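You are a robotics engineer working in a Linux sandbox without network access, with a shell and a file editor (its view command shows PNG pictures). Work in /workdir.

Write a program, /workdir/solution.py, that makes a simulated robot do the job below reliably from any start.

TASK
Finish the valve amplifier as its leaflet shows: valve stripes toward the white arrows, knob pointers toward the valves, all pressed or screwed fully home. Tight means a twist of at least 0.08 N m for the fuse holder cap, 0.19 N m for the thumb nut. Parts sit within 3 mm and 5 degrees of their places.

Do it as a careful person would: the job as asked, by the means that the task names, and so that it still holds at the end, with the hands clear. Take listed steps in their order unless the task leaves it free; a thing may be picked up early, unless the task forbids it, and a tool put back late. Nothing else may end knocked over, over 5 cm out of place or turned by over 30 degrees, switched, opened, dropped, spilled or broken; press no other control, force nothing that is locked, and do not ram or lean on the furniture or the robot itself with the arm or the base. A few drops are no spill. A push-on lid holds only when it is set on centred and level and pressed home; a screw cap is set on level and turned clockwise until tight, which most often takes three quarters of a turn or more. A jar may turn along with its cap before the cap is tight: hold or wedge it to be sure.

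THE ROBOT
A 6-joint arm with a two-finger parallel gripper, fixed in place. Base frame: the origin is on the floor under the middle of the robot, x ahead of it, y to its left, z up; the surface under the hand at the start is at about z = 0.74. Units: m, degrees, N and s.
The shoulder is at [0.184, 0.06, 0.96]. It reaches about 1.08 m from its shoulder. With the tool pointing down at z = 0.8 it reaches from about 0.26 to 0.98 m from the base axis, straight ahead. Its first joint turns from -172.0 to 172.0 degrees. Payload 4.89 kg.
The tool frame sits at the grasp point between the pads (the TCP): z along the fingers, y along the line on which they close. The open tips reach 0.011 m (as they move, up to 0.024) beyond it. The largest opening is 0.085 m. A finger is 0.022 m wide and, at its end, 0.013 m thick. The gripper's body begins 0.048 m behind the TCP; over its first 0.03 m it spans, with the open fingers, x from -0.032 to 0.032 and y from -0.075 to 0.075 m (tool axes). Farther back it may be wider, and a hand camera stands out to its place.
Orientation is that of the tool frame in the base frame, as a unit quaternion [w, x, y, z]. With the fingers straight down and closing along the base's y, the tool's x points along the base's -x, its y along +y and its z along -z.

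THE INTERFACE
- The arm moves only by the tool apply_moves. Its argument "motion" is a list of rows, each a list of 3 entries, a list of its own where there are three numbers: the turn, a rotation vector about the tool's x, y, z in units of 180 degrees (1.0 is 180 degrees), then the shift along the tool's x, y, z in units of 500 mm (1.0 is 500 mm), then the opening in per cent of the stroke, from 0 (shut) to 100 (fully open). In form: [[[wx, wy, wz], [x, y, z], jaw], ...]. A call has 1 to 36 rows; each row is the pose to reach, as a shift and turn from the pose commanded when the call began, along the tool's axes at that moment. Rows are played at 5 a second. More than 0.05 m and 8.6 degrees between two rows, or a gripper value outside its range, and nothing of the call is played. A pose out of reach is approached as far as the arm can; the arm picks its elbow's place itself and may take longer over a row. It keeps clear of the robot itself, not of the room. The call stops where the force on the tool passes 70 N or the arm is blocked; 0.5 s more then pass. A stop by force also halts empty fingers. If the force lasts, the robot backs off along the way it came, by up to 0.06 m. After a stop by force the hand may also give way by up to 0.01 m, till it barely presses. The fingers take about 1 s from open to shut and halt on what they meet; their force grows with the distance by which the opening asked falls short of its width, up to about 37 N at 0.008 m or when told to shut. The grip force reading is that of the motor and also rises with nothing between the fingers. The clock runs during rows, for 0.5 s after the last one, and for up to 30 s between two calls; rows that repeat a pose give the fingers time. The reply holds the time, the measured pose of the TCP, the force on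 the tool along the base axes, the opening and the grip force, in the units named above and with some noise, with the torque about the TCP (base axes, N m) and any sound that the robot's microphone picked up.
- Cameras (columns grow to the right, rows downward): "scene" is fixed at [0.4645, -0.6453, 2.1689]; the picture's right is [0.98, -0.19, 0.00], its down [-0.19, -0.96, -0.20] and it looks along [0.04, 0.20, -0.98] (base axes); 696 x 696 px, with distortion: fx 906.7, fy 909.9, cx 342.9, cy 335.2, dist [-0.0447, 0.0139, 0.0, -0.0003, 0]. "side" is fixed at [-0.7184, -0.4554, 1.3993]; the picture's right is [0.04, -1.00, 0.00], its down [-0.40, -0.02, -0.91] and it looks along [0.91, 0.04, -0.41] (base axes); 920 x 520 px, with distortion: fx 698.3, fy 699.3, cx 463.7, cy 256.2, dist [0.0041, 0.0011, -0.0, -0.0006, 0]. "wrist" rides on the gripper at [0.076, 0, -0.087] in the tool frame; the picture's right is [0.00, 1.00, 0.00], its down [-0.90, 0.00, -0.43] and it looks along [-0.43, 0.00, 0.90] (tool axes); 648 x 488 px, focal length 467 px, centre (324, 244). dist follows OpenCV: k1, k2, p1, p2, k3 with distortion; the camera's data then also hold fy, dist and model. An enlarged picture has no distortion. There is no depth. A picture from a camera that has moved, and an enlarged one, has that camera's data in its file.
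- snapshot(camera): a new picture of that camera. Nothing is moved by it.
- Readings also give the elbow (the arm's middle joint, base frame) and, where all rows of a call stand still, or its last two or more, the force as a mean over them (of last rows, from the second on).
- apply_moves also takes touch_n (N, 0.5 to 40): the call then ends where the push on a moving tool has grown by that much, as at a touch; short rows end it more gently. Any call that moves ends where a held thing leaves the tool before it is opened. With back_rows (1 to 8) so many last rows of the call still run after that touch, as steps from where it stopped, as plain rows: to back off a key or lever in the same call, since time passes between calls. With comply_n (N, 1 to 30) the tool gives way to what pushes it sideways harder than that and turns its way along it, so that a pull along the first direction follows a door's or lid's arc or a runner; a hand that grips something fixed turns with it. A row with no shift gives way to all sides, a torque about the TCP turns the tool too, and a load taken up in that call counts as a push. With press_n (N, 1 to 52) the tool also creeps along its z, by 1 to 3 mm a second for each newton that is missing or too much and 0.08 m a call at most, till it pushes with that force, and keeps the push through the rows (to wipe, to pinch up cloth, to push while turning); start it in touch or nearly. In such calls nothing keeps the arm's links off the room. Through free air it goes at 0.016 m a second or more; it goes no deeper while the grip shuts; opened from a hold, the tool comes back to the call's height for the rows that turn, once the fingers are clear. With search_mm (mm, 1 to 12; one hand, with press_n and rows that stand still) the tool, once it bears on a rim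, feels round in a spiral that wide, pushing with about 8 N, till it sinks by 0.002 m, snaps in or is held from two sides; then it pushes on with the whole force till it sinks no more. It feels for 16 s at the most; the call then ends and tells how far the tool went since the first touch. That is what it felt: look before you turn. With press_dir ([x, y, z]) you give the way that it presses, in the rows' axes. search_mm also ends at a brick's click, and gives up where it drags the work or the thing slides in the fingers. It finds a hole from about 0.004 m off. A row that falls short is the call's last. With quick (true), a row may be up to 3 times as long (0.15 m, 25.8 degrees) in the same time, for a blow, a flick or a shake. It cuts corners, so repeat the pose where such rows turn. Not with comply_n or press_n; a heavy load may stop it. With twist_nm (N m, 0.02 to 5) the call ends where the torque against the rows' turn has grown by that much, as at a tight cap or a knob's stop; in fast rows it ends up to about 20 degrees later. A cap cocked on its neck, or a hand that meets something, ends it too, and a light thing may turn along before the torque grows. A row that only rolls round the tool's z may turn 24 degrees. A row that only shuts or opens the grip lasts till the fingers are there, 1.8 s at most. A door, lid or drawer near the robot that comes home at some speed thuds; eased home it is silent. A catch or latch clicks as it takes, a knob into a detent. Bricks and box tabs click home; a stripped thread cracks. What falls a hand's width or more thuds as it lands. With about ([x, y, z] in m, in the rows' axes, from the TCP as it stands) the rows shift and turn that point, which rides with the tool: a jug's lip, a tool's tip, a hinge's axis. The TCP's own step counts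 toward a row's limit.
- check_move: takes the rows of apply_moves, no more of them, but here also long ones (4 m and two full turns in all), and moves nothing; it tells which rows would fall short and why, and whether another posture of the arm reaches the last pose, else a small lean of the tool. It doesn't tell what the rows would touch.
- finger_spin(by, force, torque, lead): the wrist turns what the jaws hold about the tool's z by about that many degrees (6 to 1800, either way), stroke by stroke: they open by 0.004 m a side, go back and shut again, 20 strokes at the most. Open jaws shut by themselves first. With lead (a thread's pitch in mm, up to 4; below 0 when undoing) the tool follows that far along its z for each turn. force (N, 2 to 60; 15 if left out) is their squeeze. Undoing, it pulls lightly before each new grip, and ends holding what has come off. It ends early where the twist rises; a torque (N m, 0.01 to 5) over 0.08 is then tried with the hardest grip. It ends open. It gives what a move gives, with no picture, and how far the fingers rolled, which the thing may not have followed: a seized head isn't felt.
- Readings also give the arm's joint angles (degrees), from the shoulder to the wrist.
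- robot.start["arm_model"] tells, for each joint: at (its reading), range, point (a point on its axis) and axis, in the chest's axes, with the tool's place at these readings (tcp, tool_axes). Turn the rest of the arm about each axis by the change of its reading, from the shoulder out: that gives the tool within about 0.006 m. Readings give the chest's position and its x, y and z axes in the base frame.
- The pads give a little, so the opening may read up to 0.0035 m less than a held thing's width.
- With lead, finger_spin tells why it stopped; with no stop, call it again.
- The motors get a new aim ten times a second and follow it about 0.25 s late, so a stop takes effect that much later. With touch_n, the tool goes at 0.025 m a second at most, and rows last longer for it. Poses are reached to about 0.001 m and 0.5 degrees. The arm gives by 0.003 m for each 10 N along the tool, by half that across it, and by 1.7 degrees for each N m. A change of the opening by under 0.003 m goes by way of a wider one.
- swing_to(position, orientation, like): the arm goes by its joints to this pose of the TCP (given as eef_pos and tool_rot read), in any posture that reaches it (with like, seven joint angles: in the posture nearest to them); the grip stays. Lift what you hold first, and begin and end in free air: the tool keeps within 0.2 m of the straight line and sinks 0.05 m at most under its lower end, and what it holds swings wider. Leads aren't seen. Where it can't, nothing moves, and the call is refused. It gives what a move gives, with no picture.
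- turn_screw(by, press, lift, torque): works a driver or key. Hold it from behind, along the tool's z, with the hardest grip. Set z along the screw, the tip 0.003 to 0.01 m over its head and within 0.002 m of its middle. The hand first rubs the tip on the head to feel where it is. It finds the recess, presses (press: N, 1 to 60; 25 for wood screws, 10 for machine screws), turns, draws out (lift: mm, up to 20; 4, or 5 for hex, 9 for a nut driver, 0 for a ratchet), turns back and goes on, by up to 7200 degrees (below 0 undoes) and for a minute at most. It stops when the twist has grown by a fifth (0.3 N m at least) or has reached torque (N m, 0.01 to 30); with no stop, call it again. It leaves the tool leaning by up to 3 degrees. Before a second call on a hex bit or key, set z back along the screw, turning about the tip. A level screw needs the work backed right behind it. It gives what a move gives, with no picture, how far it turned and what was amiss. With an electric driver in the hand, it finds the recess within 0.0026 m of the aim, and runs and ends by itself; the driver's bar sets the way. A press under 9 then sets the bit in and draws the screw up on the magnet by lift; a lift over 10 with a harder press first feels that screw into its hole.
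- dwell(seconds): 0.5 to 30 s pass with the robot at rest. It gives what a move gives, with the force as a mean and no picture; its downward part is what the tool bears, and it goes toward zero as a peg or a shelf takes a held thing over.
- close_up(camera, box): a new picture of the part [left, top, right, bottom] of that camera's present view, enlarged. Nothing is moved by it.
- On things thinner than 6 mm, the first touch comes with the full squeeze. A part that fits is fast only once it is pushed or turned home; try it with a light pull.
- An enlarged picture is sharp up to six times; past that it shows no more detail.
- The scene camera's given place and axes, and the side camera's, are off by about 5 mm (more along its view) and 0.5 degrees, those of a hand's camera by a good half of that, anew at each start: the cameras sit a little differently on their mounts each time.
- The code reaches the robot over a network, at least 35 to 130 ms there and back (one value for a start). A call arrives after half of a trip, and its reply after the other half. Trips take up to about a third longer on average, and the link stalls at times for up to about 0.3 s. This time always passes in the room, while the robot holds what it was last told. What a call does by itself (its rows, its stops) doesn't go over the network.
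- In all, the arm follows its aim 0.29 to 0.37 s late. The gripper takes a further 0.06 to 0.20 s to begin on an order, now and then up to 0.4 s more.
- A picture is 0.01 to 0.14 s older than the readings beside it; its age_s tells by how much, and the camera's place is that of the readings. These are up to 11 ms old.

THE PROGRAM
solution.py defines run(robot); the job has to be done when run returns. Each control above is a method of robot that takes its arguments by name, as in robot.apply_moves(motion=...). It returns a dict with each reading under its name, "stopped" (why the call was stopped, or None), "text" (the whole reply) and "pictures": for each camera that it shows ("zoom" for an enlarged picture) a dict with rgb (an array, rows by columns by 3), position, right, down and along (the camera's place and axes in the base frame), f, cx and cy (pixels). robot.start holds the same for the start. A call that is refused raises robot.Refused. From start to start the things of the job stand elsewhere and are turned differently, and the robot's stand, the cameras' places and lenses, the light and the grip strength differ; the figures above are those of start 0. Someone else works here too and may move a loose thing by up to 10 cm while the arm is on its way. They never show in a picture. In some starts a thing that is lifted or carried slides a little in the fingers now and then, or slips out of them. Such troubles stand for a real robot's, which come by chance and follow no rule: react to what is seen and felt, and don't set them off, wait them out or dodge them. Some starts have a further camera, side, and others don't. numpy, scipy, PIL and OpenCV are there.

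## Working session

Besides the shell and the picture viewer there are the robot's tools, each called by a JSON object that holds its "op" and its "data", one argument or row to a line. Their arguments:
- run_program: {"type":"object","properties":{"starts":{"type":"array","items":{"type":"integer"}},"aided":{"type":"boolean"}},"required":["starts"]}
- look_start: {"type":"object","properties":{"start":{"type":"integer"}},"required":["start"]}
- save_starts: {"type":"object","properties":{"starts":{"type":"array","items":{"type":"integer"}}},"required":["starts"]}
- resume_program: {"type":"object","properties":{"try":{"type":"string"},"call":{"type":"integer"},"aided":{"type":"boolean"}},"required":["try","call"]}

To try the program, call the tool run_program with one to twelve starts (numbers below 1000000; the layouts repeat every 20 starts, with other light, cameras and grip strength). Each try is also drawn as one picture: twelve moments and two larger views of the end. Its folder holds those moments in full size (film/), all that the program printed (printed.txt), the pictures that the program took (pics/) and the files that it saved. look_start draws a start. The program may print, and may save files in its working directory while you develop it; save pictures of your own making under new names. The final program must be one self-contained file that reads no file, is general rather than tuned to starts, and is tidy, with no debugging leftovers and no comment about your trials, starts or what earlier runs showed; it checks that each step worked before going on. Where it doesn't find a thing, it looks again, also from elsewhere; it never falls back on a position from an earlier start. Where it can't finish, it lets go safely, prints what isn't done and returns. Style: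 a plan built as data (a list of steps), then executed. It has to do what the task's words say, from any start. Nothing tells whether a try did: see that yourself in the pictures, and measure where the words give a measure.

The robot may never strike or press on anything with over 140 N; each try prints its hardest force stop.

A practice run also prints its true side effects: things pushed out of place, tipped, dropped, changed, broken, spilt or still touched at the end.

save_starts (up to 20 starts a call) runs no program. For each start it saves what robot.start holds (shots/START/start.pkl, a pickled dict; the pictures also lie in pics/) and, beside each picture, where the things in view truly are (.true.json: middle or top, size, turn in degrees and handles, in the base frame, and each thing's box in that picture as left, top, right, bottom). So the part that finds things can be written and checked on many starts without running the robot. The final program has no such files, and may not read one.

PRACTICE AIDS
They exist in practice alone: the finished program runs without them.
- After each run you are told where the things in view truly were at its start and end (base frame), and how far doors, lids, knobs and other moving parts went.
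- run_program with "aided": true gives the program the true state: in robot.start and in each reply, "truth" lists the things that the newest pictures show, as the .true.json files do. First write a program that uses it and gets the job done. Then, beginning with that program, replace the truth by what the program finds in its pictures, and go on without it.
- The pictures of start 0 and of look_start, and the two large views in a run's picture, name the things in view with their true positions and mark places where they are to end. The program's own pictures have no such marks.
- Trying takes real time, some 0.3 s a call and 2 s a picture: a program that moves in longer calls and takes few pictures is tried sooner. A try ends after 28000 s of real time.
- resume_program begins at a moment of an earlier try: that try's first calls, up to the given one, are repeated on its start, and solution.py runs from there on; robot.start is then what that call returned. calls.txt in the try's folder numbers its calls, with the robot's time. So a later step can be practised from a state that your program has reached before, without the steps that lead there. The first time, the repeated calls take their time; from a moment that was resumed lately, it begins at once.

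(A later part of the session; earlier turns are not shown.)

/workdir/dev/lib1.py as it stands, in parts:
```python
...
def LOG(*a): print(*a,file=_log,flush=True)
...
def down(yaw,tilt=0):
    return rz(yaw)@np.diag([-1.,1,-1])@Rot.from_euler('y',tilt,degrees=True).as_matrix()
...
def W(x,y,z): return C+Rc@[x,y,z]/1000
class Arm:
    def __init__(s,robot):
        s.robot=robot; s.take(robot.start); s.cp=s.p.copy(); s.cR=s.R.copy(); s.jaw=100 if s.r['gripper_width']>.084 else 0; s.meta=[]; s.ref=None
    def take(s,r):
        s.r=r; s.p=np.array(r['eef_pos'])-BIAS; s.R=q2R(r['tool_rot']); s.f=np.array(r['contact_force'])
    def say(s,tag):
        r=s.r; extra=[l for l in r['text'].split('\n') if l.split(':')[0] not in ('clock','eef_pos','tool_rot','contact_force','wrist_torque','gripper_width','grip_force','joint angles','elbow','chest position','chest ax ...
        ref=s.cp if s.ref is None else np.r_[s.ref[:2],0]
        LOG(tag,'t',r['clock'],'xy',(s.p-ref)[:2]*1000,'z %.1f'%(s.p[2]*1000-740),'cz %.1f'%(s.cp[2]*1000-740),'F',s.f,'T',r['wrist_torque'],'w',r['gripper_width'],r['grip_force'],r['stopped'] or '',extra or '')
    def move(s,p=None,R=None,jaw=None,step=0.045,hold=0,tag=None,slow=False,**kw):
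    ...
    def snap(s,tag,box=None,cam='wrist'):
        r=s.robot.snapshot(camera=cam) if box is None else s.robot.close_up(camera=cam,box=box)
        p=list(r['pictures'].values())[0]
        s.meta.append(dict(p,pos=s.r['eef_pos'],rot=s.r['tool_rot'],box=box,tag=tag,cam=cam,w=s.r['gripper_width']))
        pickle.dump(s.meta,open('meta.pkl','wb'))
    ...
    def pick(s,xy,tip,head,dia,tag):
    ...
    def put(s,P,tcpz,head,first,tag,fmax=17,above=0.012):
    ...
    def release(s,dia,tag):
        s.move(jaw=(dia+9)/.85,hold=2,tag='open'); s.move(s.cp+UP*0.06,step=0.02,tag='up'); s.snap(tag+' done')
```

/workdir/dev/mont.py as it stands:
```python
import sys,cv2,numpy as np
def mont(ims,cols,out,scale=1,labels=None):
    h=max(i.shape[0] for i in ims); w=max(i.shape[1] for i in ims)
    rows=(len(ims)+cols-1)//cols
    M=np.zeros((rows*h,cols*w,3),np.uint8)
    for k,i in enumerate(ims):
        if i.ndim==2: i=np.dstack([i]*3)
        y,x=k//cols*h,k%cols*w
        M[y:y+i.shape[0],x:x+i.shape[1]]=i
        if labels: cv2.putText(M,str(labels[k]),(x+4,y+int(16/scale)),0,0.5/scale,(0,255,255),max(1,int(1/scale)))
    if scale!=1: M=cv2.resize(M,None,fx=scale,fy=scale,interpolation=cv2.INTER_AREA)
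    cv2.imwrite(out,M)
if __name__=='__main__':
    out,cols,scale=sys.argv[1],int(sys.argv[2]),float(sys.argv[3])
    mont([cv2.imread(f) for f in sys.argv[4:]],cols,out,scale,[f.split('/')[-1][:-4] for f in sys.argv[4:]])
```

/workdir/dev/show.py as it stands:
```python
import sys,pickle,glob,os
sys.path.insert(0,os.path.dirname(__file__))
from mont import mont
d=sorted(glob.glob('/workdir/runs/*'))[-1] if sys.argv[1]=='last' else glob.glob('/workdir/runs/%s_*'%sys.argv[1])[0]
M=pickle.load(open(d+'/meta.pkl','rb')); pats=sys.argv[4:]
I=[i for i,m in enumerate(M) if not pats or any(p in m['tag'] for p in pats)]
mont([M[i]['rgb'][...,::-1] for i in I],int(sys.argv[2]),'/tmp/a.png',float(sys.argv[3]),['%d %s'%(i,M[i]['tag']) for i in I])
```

View /tmp/a.png

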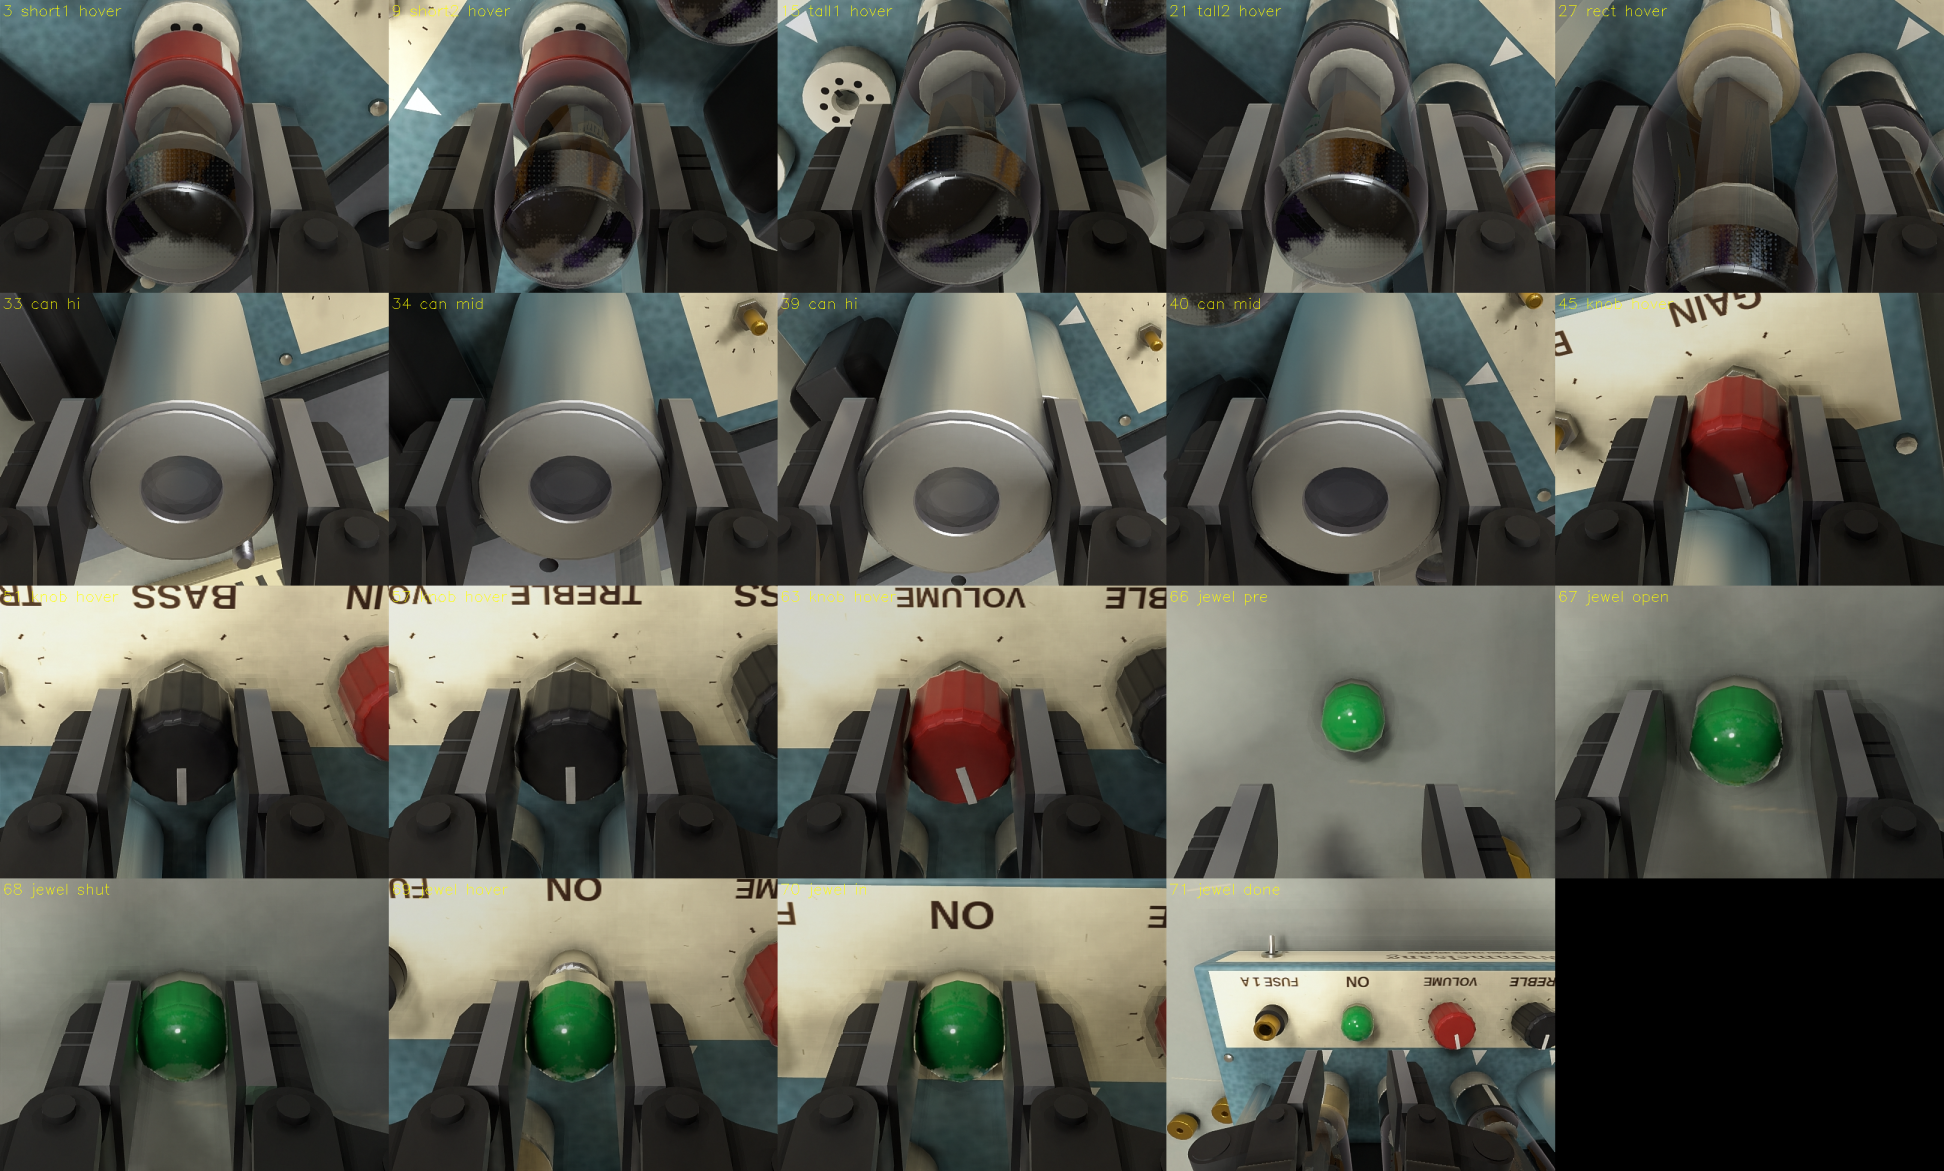

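```bash
cd /workdir; tail -3 runs/008_start3/calls.txt; sed -i 's/s.take(robot.start);/s.take(robot.dwell(seconds=0.5));/' dev/lib1.py; cat dev/lib1.py > solution.py; cat >> solution.py <<'EOF'
def run(robot):
    a=Arm(robot); a.jaw=35
    a.pick((.48,-.045),25,0,6,'fuse')
    a.put(W(135,-57,0),81+21+24-20,BACK-15,20,'fuse',fmax=8)
    a.release(6,'fuse')
    a.pick((.521,-.688),17,BACK,22,'cap')
    a.put(W(135,-57,0),72+17+24,BACK-20,20,'cap',fmax=6)
    h=BACK-20
    for k in range(12):
        for j in range(1,3):
            a.move(R=down(BACK-20+0*j),hold=0) if 0 else None
        break
    a.move(R=down(BACK+20),press_n=5,tag='back')
    for k in range(14):
        R0=a.cR.copy()
        rows=[[[0,0,t/180],[0,0,0],0] for t in (10,20,30,40,50,60,60)]
        r=robot.apply_moves(motion=rows,press_n=5,twist_nm=0.15); a.take(r); a.say('turn')
        LOG('   heading',np.degrees(np.arctan2(-a.R[1,0],-a.R[0,0]))-BACK)
        a.cp=a.p.copy(); a.cR=a.R.copy()
        if r['stopped']: break
        a.move(jaw=36,hold=1); a.move(np.r_[W(135,-57,0)[:2],a.p[2]],R=down(BACK+20),tag='back'); a.move(jaw=0,hold=1,tag='shut')
    a.snap('cap tight',[162,200,486,444])
    a.release(22,'cap')
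EOF
```

```text
371 484.8 s apply_moves
372 486.2 s apply_moves
373 486.3 s snapshot
```

{"op": "resume_program", "data": {
  "try": "008_start3",
  "call": 373
}}

```text
start 3: the program ran to its end; ended at 595 s after 79 calls; force stops 0; side effects: none; picture: runs/009_start3/film.png
truly, at the start (base frame, m): amplifier chassis middle [0.539, -0.305, 0.841], turned -97.0 degrees; fuse middle [0.48, -0.045, 0.76], turned -93.0 degrees; valve guard middle [0.549, 0.069, 0.747], turned -4.0 degrees; short preamp valve middle [0.532, -0.048, 0.785], turned -78.0 degrees; valve shield can middle [0.581, -0.643, 0.782], turned -94.0 degrees; short preamp valve middle [0.644, -0.053, 0.785], turned -113.0 degrees; valve shield can middle [0.695, -0.551, 0.782], turned -117.0 degrees; tall power valve middle [0.588, -0.05, 0.796], turned -118.0 degrees; tall power valve middle [0.756, -0.059, 0.796], turned -83.0 degrees; bulbous rectifier valve middle [0.7, -0.056, 0.802], turned -63.0 degrees; pointer knob middle [0.522, -0.631, 0.749], turned -57.0 degrees; pointer knob middle [0.394, -0.524, 0.749], turned -93.0 degrees; pointer knob middle [0.44, -0.591, 0.749], turned -103.0 degrees; pointer knob middle [0.414, -0.659, 0.749], turned -52.0 degrees; lamp jewel middle [0.507, -0.566, 0.75], turned -63.0 degrees; fuse holder cap middle [0.521, -0.688, 0.755], turned -109.0 degrees
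truly, at the end (base frame, m): amplifier chassis middle [0.539, -0.305, 0.841], turned -97.0 degrees; fuse middle [0.461, -0.43, 0.821], turned -130.0 degrees; valve guard middle [0.549, 0.069, 0.747], turned -4.0 degrees; short preamp valve middle [0.547, -0.201, 0.842], turned -97.0 degrees; valve shield can middle [0.581, -0.645, 0.782], turned -91.0 degrees; short preamp valve middle [0.541, -0.253, 0.847], turned -89.0 degrees; valve shield can middle [0.541, -0.253, 0.845], turned -56.0 degrees; tall power valve middle [0.535, -0.304, 0.853], turned -93.0 degrees; tall power valve middle [0.528, -0.356, 0.853], turned -97.0 degrees; bulbous rectifier valve middle [0.521, -0.407, 0.859], turned -89.0 degrees; pointer knob middle [0.521, -0.632, 0.749], turned -59.0 degrees; pointer knob middle [0.488, -0.225, 0.821], turned -107.0 degrees; pointer knob middle [0.477, -0.272, 0.822], turned -87.0 degrees; pointer knob middle [0.475, -0.323, 0.815], turned -85.0 degrees; lamp jewel middle [0.468, -0.379, 0.813], turned -64.0 degrees; fuse holder cap middle [0.461, -0.431, 0.83], turned 97.0 degrees
```

```bash
cd /workdir; d=$(ls -d runs/* | tail -1); cat $d/log.txt | cut -c1-260 | sed 's/ t [0-9.]*//' ; python3 dev/show.py last 4 0.7 
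```

```text
== pick fuse
pre xy [1.4 0.5] z 110.8 cz 109.0 F [ 0.   0.2 -0.5] T [0.0, 0.01, 0.02] w 0.0197 0.0  
down xy [0.4 0.4] z 50.5 cz 49.0 F [ 0.3 -0.5  0.2] T [0.0, 0.02, 0.0] w 0.0197 0.0  
settle2 xy [-0.4  0.4] z 48.6 cz 49.0 F [-0.7  0.5 -0.8] T [0.02, 0.0, -0.03] w 0.0197 0.1  
shut xy [-0.4  0.4] z 48.5 cz 49.0 F [ 1.3  0.2 -0.5] T [0.03, 0.03, 0.03] w 0.0064 20.1  
lift xy [-0.6 -0.6] z 69.6 cz 69.0 F [-0.9 -0.8 -0.2] T [0.0, 0.01, 0.01] w 0.0064 19.5  
lift xy [ 1.8 -0.5] z 149.7 cz 149.0 F [0.4 0.3 0.3] T [-0.03, -0.04, 0.01] w 0.0064 19.9  
== put fuse expect 106
hover xy [-1.4 -0.7] z 131.0 cz 130.0 F [-0.2  0.6 -0.3] T [-0.03, 0.02, -0.01] w 0.006 20.0  
settle3 xy [-0.5  0.5] z 130.0 cz 130.0 F [ 0.   0.8 -0.4] T [-0.02, -0.01, 0.02] w 0.006 20.1  
in xy [-2.1  0.3] z 128.0 cz 128.0 F [0.9 1.1 0.3] T [0.0, -0.01, 0.01] w 0.006 19.6  
in xy [-1.3  0.3] z 127.0 cz 126.0 F [-0.5 -0.9  0.3] T [0.01, -0.01, -0.01] w 0.006 19.8  
in xy [-0.3  0.5] z 125.1 cz 124.0 F [ 0.5 -0.3  0.6] T [0.01, 0.02, 0.03] w 0.006 19.4  
in xy [-0.2  0.3] z 121.6 cz 122.0 F [0.  0.  0.1] T [-0.01, 0.01, 0.01] w 0.006 19.9  
in xy [-0.3  0.4] z 120.0 cz 120.0 F [-0.1  0.3 -0.2] T [-0.01, 0.01, -0.01] w 0.006 20.2  
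in xy [-0.2  0.8] z 119.0 cz 118.0 F [ 0.7 -1.7  0. ] T [-0.09, -0.01, -0.02] w 0.006 20.0  
in xy [-0.6  0.6] z 117.6 cz 116.0 F [ 1.5 -0.8 -0.2] T [-0.02, -0.06, -0.03] w 0.006 19.9  
in xy [-0.7  0.5] z 114.9 cz 114.0 F [ 0.8 -0.6  0.3] T [-0.02, -0.03, 0.0] w 0.006 20.1  
in xy [-0.8  0.4] z 111.5 cz 112.0 F [0.3 0.7 0.1] T [0.01, 0.01, -0.01] w 0.006 19.6  
in xy [-0.9  0.5] z 110.6 cz 110.0 F [ 0.6 -0.3 -0.5] T [0.01, -0.04, 0.0] w 0.006 20.5  
in xy [-0.4  0.6] z 109.5 cz 108.0 F [ 0.3 -0.8  3. ] T [-0.01, 0.0, -0.02] w 0.006 19.5  
in xy [-0.4  0.5] z 109.4 cz 106.0 F [0.4 1.5 8.1] T [0.01, 0.03, 0.03] w 0.006 19.8  
open xy [-0.4  0.5] z 109.6 cz 106.0 F [0.9 0.1 0.1] T [0.01, -0.01, -0.02] w 0.0149 0.1  
up xy [-0.7  1.7] z 165.4 cz 166.0 F [-0.1 -0.6 -0.1] T [0.04, -0.01, 0.03] w 0.0149 0.0  
== pick cap
pre xy [-1.3  1.3] z 101.6 cz 101.0 F [ 0.3  0.3 -0.9] T [0.01, 0.0, 0.02] w 0.036 0.1  
down xy [-2.2 -0.3] z 41.0 cz 41.0 F [0.1 0.2 0. ] T [0.01, 0.03, 0.0] w 0.036 0.0  
settle1 xy [-0.1  0.4] z 40.1 cz 41.0 F [ 0.  -0.4  0.4] T [0.04, -0.01, -0.02] w 0.036 0.1  
shut xy [-0.1  0.4] z 40.2 cz 41.0 F [ 0.6 -1.  -0.1] T [-0.01, -0.03, 0.02] w 0.0214 20.5  
lift xy [-1.3  0.7] z 62.4 cz 61.0 F [0.8 0.7 0.7] T [0.0, 0.0, -0.03] w 0.0214 20.9  
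lift xy [-2.1 -3.4] z 141.5 cz 141.0 F [-0.6  0.   0.1] T [0.0, 0.01, 0.01] w 0.0214 20.5  
== put cap expect 113
hover xy [ 0.4 -0. ] z 137.1 cz 137.0 F [ 0.  -0.5  0.2] T [-0.01, -0.02, -0.01] w 0.0214 20.8  
settle0 xy [ 0.4 -0. ] z 137.1 cz 137.0 F [ 0.  -0.5  0.2] T [-0.01, -0.02, -0.01] w 0.0214 20.8  
in xy [0.3 0.9] z 135.3 cz 135.0 F [-0.5 -0.2 -0.4] T [-0.01, 0.01, 0.01] w 0.0214 20.8  
in xy [0.6 1.1] z 133.2 cz 133.0 F [ 0.2  0.4 -0.1] T [0.01, 0.01, 0.0] w 0.0214 21.0  
in xy [0.3 0.1] z 131.4 cz 131.0 F [-0.4  0.8 -0.2] T [0.01, 0.0, 0.02] w 0.0214 20.9  
in xy [0.5 1.1] z 129.4 cz 129.0 F [-0.1  0.1 -0.6] T [-0.03, -0.03, -0.02] w 0.0214 21.3  
in xy [0.6 0.1] z 127.2 cz 127.0 F [-0.4 -0.1  0.4] T [-0.01, 0.02, 0.01] w 0.0214 20.9  
in xy [0.4 1.4] z 125.0 cz 125.0 F [-0.7  0.  -0.3] T [0.02, 0.0, 0.01] w 0.0214 20.9  
in xy [0.4 1.1] z 123.0 cz 123.0 F [ 0.2 -0.4 -0.1] T [0.02, 0.03, 0.01] w 0.0214 20.9  
in xy [0.4 1. ] z 121.6 cz 121.0 F [-0.5 -1.1  0.7] T [-0.02, -0.01, 0.0] w 0.0214 20.9  
in xy [0.6 0.6] z 119.4 cz 119.0 F [-0.2 -2.2  0.1] T [-0.06, 0.01, -0.02] w 0.0214 21.0  
in xy [0.6 0.8] z 118.9 cz 117.0 F [-0.2 -3.1 -0.1] T [-0.13, -0.04, 0.05] w 0.0214 21.0  
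in xy [0.3 0.1] z 116.0 cz 115.0 F [-0.4 -2.8 -0.2] T [-0.01, 0.03, -0.01] w 0.0214 20.6  
in xy [0.4 0.2] z 116.0 cz 113.0 F [-3.5 -2.5  5. ] T [0.01, 0.01, 0.02] w 0.0214 20.8  
in xy [0.3 0.2] z 116.0 cz 111.0 F [-2.5 -0.8 11. ] T [0.02, 0.02, 0.0] w 0.0214 20.6  
back xy [0.6 0.2] z 114.1 cz 113.0 F [-0.9 -1.4  3.8] T [0.0, 0.01, -0.18] w 0.0214 21.1  
turn xy [ 0.4 -0.2] z 113.9 cz 113.0 F [-0.6 -1.8  4.1] T [-0.05, 0.01, 0.0] w 0.0214 20.7  
   heading -40.20326620287092
back xy [0.4 1.4] z 110.6 cz 113.9 F [ 0.1  0.3 -0.5] T [0.01, -0.02, 0.0] w 0.0307 0.0  
shut xy [0.7 0.2] z 111.3 cz 113.9 F [ 1.2 -2.8 -0.4] T [-0.04, -0.04, -0.05] w 0.0217 20.8  
turn xy [ 0.4 -0.5] z 110.8 cz 113.9 F [-1.6 -4.3  6.6] T [-0.12, 0.02, 0.01] w 0.0217 20.9  
   heading -39.94810047933792
back xy [0.9 2. ] z 107.9 cz 110.8 F [-1.3  0.1 -0.4] T [0.02, 0.0, 0.0] w 0.0308 0.1  
shut xy [1.2 0.3] z 108.2 cz 110.8 F [ 0.9 -5.2  0.5] T [-0.1, -0.01, -0.01] w 0.0215 20.9  
turn xy [1.2 0.1] z 107.9 cz 110.8 F [ 0.6 -1.2  1.1] T [0.18, 0.03, -0.02] w 0.0215 20.7 stopped in row 4: the torque grew by the amount asked; the commanded pose is now the measured one ['stopped in row 4: the torque grew by the amount asked; the com
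   heading 1.226705938449813
open xy [1.2 0.1] z 108.0 cz 107.9 F [-0.2 -0.3 -0.1] T [0.0, 0.02, -0.03] w 0.031 0.1  
up xy [-0.9  1.3] z 168.1 cz 168.0 F [-0.5  0.5 -0.9] T [-0.01, -0.02, 0.02] w 0.031 0.0  
```

View /tmp/a.png

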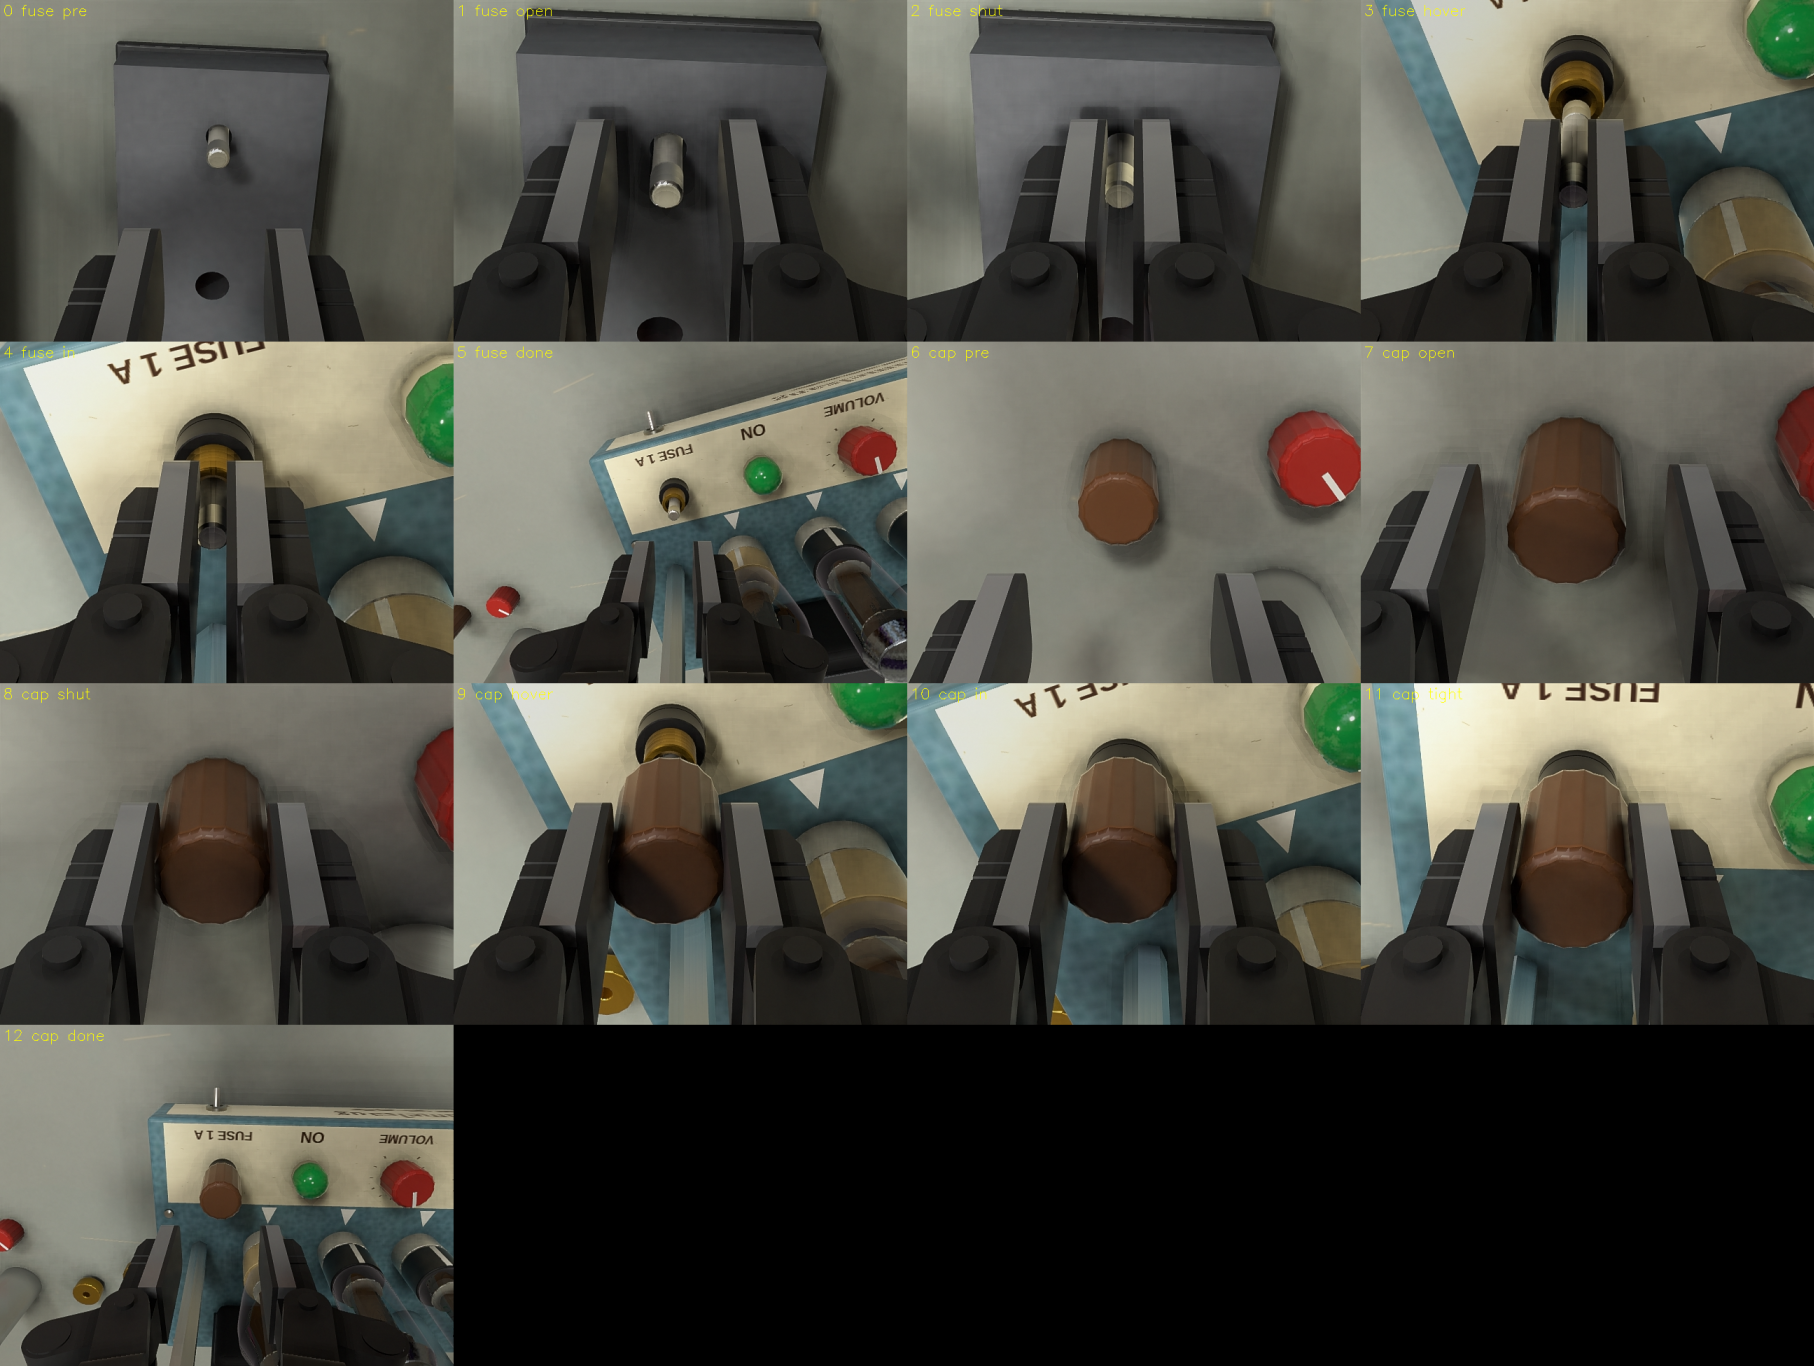

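View /workdir/runs/009_start3/film.png

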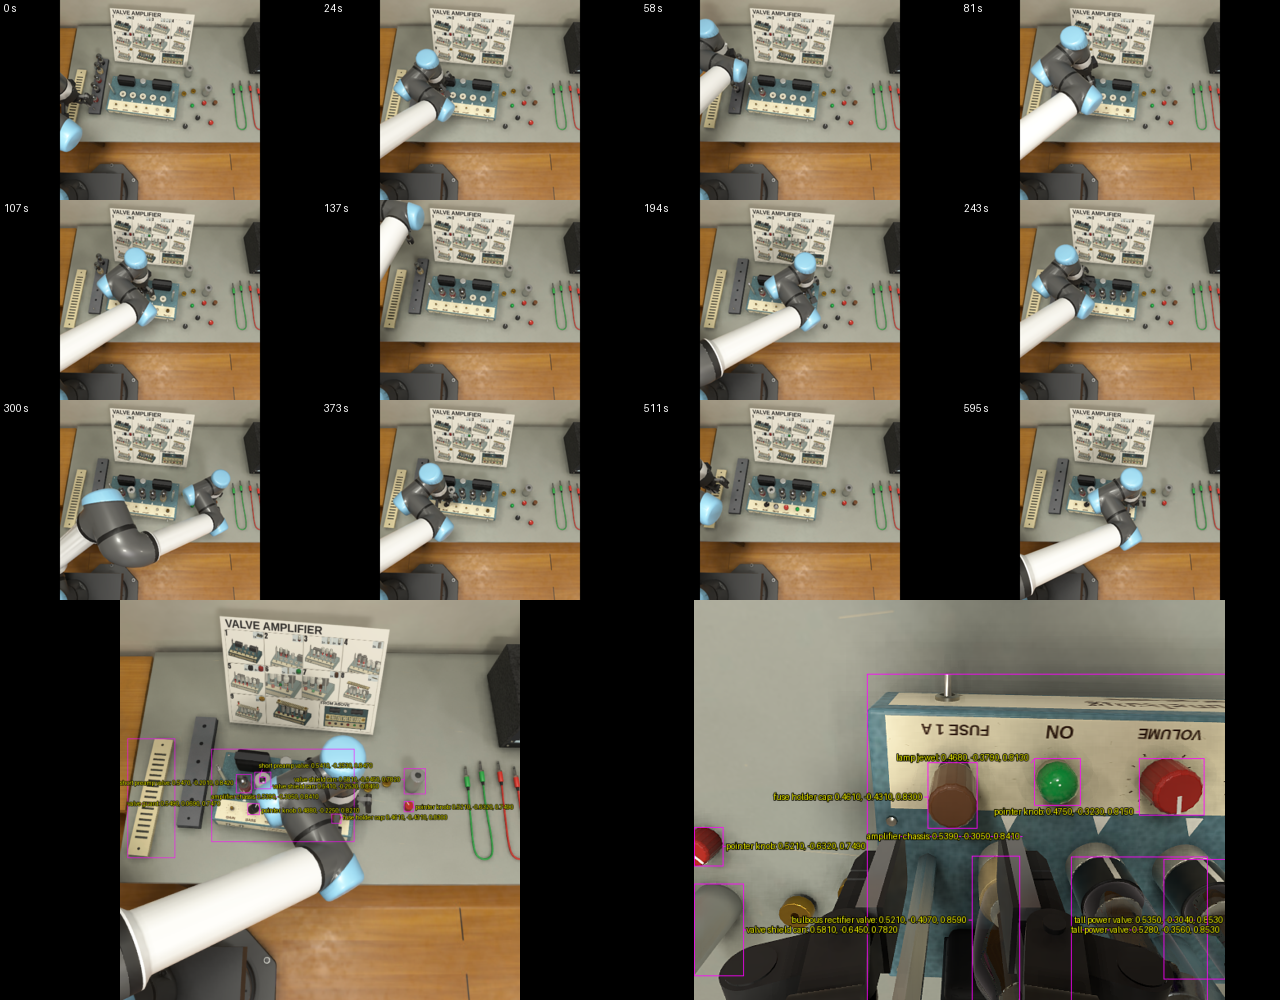

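```bash
cd /workdir; cat runs/009_start3/printed.txt | head; ls runs/009_start3/film; head -5 runs/009_start3/calls.txt; grep -v -E 'apply_moves$|close_up$|snapshot$' runs/009_start3/calls.txt | head
```

```text
00_0s.png
01_24s.png
02_58s.png
03_81s.png
04_107s.png
05_137s.png
06_194s.png
07_243s.png
08_300s.png
09_373s.png
10_511s.png
11_595s.png
1 0.9 s apply_moves
2 3.1 s apply_moves
3 5.9 s apply_moves
4 6.0 s close_up
5 10.1 s apply_moves
374 492.3 s dwell
```

```bash
cd /workdir; cat dev/lib1.py > solution.py; cat >> solution.py <<'EOF'
def run(robot):
    a=Arm(robot); a.move(a.cp+UP*0.02)
    def spin(tag,**kw):
        r=robot.finger_spin(**kw); a.take(r); a.say(tag); LOG('   heading',np.degrees(np.arctan2(-a.R[1,0],-a.R[0,0]))-BACK)
        a.cp=a.p.copy(); a.cR=a.R.copy(); a.jaw=r['gripper_width']/.00085
        return r
    a.pick((.48,-.045),25,0,6,'fuse')
    a.put(W(135,-57,0),81+21+24-20,BACK-15,12,'fuse',fmax=3)
    a.release(6,'fuse')
    a.pick((.521,-.688),17,BACK,22,'cap')
    a.put(W(135,-57,0),72+17+24,BACK+20,12,'cap',fmax=4)
    for k in range(8):
        r=spin('spin',by=180 if k else 60,force=20,torque=0.12,lead=1.0)
        a.snap('cap spin',[162,200,486,444])
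        if 'tight' in r['text'] or r['stopped']: break
    a.release(22,'cap')
    a.pick((.5476,.0687),0,-4.24,56,'guard')
    a.snap('guard held')
    a.put(W(0,0,0),186-12+24,CY,16,'guard',fmax=8)
    a.snap('guard on')
    a.release(56,'guard')
    for xy,sx in (((.5884,-.5763),1),((.5729,-.5238),-1)):
        a.pick(xy,4,BACK,24,'nut')
        a.put(W(150*sx,0,0),188+4+24,BACK,15,'nut',fmax=4)
        for k in range(8):
            r=spin('spin',by=360,force=20,torque=0.25,lead=1.0)
            a.snap('nut spin',[162,200,486,444])
            if 'tight' in r['text'] or r['stopped']: break
        a.release(24,'nut')
EOF
```

```text
(no output)
```

{"op": "run_program", "data": {
  "starts": [3]
}}

```text
start 3: the program ran to its end; ended at 332 s after 156 calls; force stops 1, the hardest at 72 N; side effects: none; picture: runs/010_start3/film.png
truly, at the start (base frame, m): amplifier chassis middle [0.539, -0.305, 0.841], turned -97.0 degrees; fuse middle [0.48, -0.045, 0.76], turned -93.0 degrees; valve guard middle [0.549, 0.069, 0.747], turned -4.0 degrees; short preamp valve middle [0.532, -0.048, 0.785], turned -78.0 degrees; valve shield can middle [0.581, -0.643, 0.782], turned -94.0 degrees; short preamp valve middle [0.644, -0.053, 0.785], turned -113.0 degrees; valve shield can middle [0.695, -0.551, 0.782], turned -117.0 degrees; tall power valve middle [0.588, -0.05, 0.796], turned -118.0 degrees; tall power valve middle [0.756, -0.059, 0.796], turned -83.0 degrees; bulbous rectifier valve middle [0.7, -0.056, 0.802], turned -63.0 degrees; pointer knob middle [0.522, -0.631, 0.749], turned -57.0 degrees; pointer knob middle [0.394, -0.524, 0.749], turned -93.0 degrees; pointer knob middle [0.44, -0.591, 0.749], turned -103.0 degrees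; pointer knob middle [0.414, -0.659, 0.749], turned -52.0 degrees; lamp jewel middle [0.507, -0.566, 0.75], turned -63.0 degrees; fuse holder cap middle [0.521, -0.688, 0.755], turned -109.0 degrees
truly, at the end (base frame, m): amplifier chassis middle [0.542, -0.293, 0.841], turned -97.0 degrees; fuse middle [0.464, -0.42, 0.821], turned -119.0 degrees; valve guard middle [0.542, -0.308, 0.878], turned -91.0 degrees; short preamp valve middle [0.532, -0.047, 0.785], turned -78.0 degrees; valve shield can middle [0.564, -0.682, 0.759], turned -28.0 degrees; short preamp valve middle [0.644, -0.053, 0.785], turned -113.0 degrees; valve shield can middle [0.695, -0.551, 0.782], turned -117.0 degrees; tall power valve middle [0.588, -0.05, 0.796], turned -118.0 degrees; tall power valve middle [0.756, -0.059, 0.796], turned -83.0 degrees; bulbous rectifier valve middle [0.7, -0.056, 0.802], turned -63.0 degrees; pointer knob middle [0.522, -0.631, 0.749], turned -57.0 degrees; pointer knob middle [0.394, -0.524, 0.749], turned -93.0 degrees; pointer knob middle [0.44, -0.591, 0.749], turned -103.0 degrees; pointer knob middle [0.414, -0.659, 0.749], turned -52.0 degrees; lamp jewel middle [0.508, -0.567, 0.75], turned -61.0 degrees; fuse holder cap middle [0.464, -0.419, 0.828], turned 86.0 degrees
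```

```bash
cd /workdir; d=$(ls -d runs/* | tail -1); cat $d/log.txt | grep -v -E '^(pre|down|settle|lift|hover|open|up)' | cut -c1-400 | sed 's/ t [0-9.]*//' ; python3 dev/show.py last 5 0.55 guard spin 'nut hover' 'nut in' 'nut done'
```

```text
== pick fuse
shut xy [ 0.3 -0.2] z 49.4 cz 49.0 F [0.9 1.3 0. ] T [0.0, -0.04, 0.01] w 0.0064 20.0  
== put fuse expect 106
in xy [-0.8 -0.1] z 120.3 cz 120.0 F [ 1.7 -0.3 -0.8] T [0.01, -0.09, 0.02] w 0.0064 19.7  
in xy [-0.8 -0.3] z 118.6 cz 118.0 F [ 1.2  0.  -1. ] T [0.03, -0.02, 0.01] w 0.0064 19.6  
in xy [-0.5  0.1] z 116.6 cz 116.0 F [ 1.   0.  -0.2] T [0.0, 0.01, -0.02] w 0.0064 19.8  
in xy [-0.4 -0.2] z 114.0 cz 114.0 F [0.1 0.4 0.8] T [0.02, 0.0, 0.01] w 0.0064 20.0  
in xy [-0.3 -0.1] z 112.4 cz 112.0 F [0.1 0.  1.4] T [-0.01, -0.05, 0.02] w 0.0064 19.8  
in xy [-0.1 -0.2] z 111.1 cz 110.0 F [0.6 0.2 1.9] T [0.03, 0.01, -0.02] w 0.0064 20.4  
in xy [-0.1 -0.2] z 110.6 cz 108.0 F [ 2.3 -0.1  4.5] T [0.04, -0.03, 0.0] w 0.0064 19.5  
== pick cap
shut xy [0.3 0.1] z 41.7 cz 41.0 F [0.1 0.7 0.3] T [-0.02, 0.0, 0.01] w 0.0216 20.5  
== put cap expect 113
in xy [0.6 0.3] z 126.8 cz 127.0 F [ 0.2  0.8 -0.1] T [0.0, 0.02, 0.02] w 0.0216 20.9  
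in xy [0.6 1.2] z 124.8 cz 125.0 F [ 1.2 -0.3 -0.7] T [-0.03, -0.05, 0.0] w 0.0216 20.6  
in xy [0.5 0.3] z 122.6 cz 123.0 F [ 0.6 -1.  -0.3] T [-0.02, 0.04, 0.0] w 0.0216 20.6  
in xy [0.5 0.1] z 120.6 cz 121.0 F [0.7 0.8 0.6] T [0.03, 0.0, 0.0] w 0.0216 20.4  
in xy [-0.   0.1] z 118.9 cz 119.0 F [ 0.9 -0.7 -0.1] T [0.01, -0.01, 0.02] w 0.0216 21.0  
in xy [0.1 0.5] z 118.0 cz 117.0 F [ 0.3 -2.9  0.2] T [-0.09, -0.02, -0.01] w 0.0216 21.0  
in xy [0.4 0.1] z 117.4 cz 115.0 F [-3.5 -1.4  4.7] T [-0.04, 0.02, 0.01] w 0.0216 21.2  
spin xy [1.5 1. ] z 114.6 cz 115.0 F [ 0.1 -1.1  0.5] T [-0.04, 0.04, -0.03] w 0.0325 0.1  ['fingers rolled: 60.0', 'strokes: 1']
   heading -39.994010066563106
spin xy [0.3 0.1] z 114.9 cz 114.6 F [0.  0.2 0.2] T [0.0, 0.0, -0.04] w 0.0325 0.1  ['fingers rolled: 180.0', 'strokes: 3']
   heading -40.203864549161715
spin xy [-1.7 -0.7] z 115.3 cz 114.9 F [ 0.1 -0.5 -0.8] T [0.03, -0.03, -0.01] w 0.0333 0.0  ['fingers rolled: 180.0', 'strokes: 3']
   heading -147.40960519037
spin xy [-6.7 10.2] z 116.3 cz 115.3 F [ 0.  -0.2  0.5] T [-0.02, -0.03, 0.0] w 0.085 0.1 the twist at the wrist rose to the torque asked for ['fingers rolled: 115.0', 'strokes: 3', 'stopped: the twist at the wrist rose to the torque asked for']
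   heading -167.88234525761177
== pick guard
shut xy [ 0.5 -0.5] z 24.8 cz 24.0 F [-0.5  0.4 -0.1] T [0.0, -0.06, 0.02] w 0.0538 21.5  
== put guard expect 198
in xy [ 0.  -0.9] z 221.6 cz 216.0 F [-10.7  -8.4  42.2] T [-0.72, 0.33, -0.07] w 0.0 11.1  
== pick nut
shut xy [ 0.2 -0.1] z 27.4 cz 28.0 F [-0.2  0.5 -0.3] T [-0.02, 0.0, -0.01] w 0.025 20.7  
== put nut expect 216
in xy [-1.   0.1] z 233.9 cz 233.0 F [ 0.6 -0.1  0.6] T [-0.01, -0.04, -0.01] w 0.025 20.4  
in xy [-1.   0.1] z 233.8 cz 231.0 F [0.6 0.9 4.7] T [0.02, 0.0, 0.0] w 0.025 20.6  
spin xy [ 0.1 -1.7] z 234.5 cz 231.0 F [0.8 0.1 0.6] T [-0.01, -0.01, 0.0] w 0.0377 0.1  ['fingers rolled: 360.0', 'strokes: 3']
   heading 180.19049779707146
spin xy [-0.3 -2.7] z 237.6 cz 234.5 F [ 0.3 -0.2 -0.1] T [-0.04, -0.01, 0.02] w 0.0002 17.2 the grip shut on nothing ['fingers rolled: 0.0', 'strokes: 0', 'stopped: the grip shut on nothing']
   heading 0.19049570814643335
== pick nut
shut xy [ 1.3 -0.6] z 42.1 cz 28.0 F [-2.3  2.7 36.7] T [1.71, -0.22, 0.17] w 0.0356 14.3  ['stops so far: 1, the hardest at 72 N']
== put nut expect 216
in xy [ 0.3 -0. ] z 234.0 cz 233.0 F [0.2 0.1 0.3] T [0.03, 0.0, 0.01] w 0.0 16.9  ['stops so far: 1, the hardest at 72 N']
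in xy [ 0.4 -0.1] z 232.9 cz 231.0 F [ 0.5 -0.1  0.2] T [0.01, -0.02, -0.06] w 0.0 17.1  ['stops so far: 1, the hardest at 72 N']
in xy [0.5 0.9] z 230.8 cz 229.0 F [ 0.3 -0.9 -0.2] T [0.03, -0.01, -0.02] w 0.0 17.0  ['stops so far: 1, the hardest at 72 N']
in xy [1.5 0.9] z 228.9 cz 227.0 F [-0.1  0.1 -0.6] T [0.0, 0.0, 0.01] w 0.0 17.2  ['stops so far: 1, the hardest at 72 N']
in xy [0.4 0.8] z 226.0 cz 225.0 F [ 0.3 -0.9  1.2] T [0.0, -0.04, 0.03] w 0.0 16.7  ['stops so far: 1, the hardest at 72 N']
in xy [0.9 1.2] z 226.0 cz 223.0 F [-2.2 -1.4  5.5] T [0.01, 0.07, -0.01] w 0.0 17.6  ['stops so far: 1, the hardest at 72 N']
spin xy [0.9 1.2] z 226.0 cz 223.0 F [ 0.  -1.   0.5] T [0.04, -0.01, -0.01] w 0.0 17.3 the jaws are shut, and hold nothing ['stops so far: 1, the hardest at 72 N', 'fingers rolled: 0.0', 'strokes: 0', 'stopped: the jaws are shut, and hold nothing']
   heading 0.6808883836159341
```

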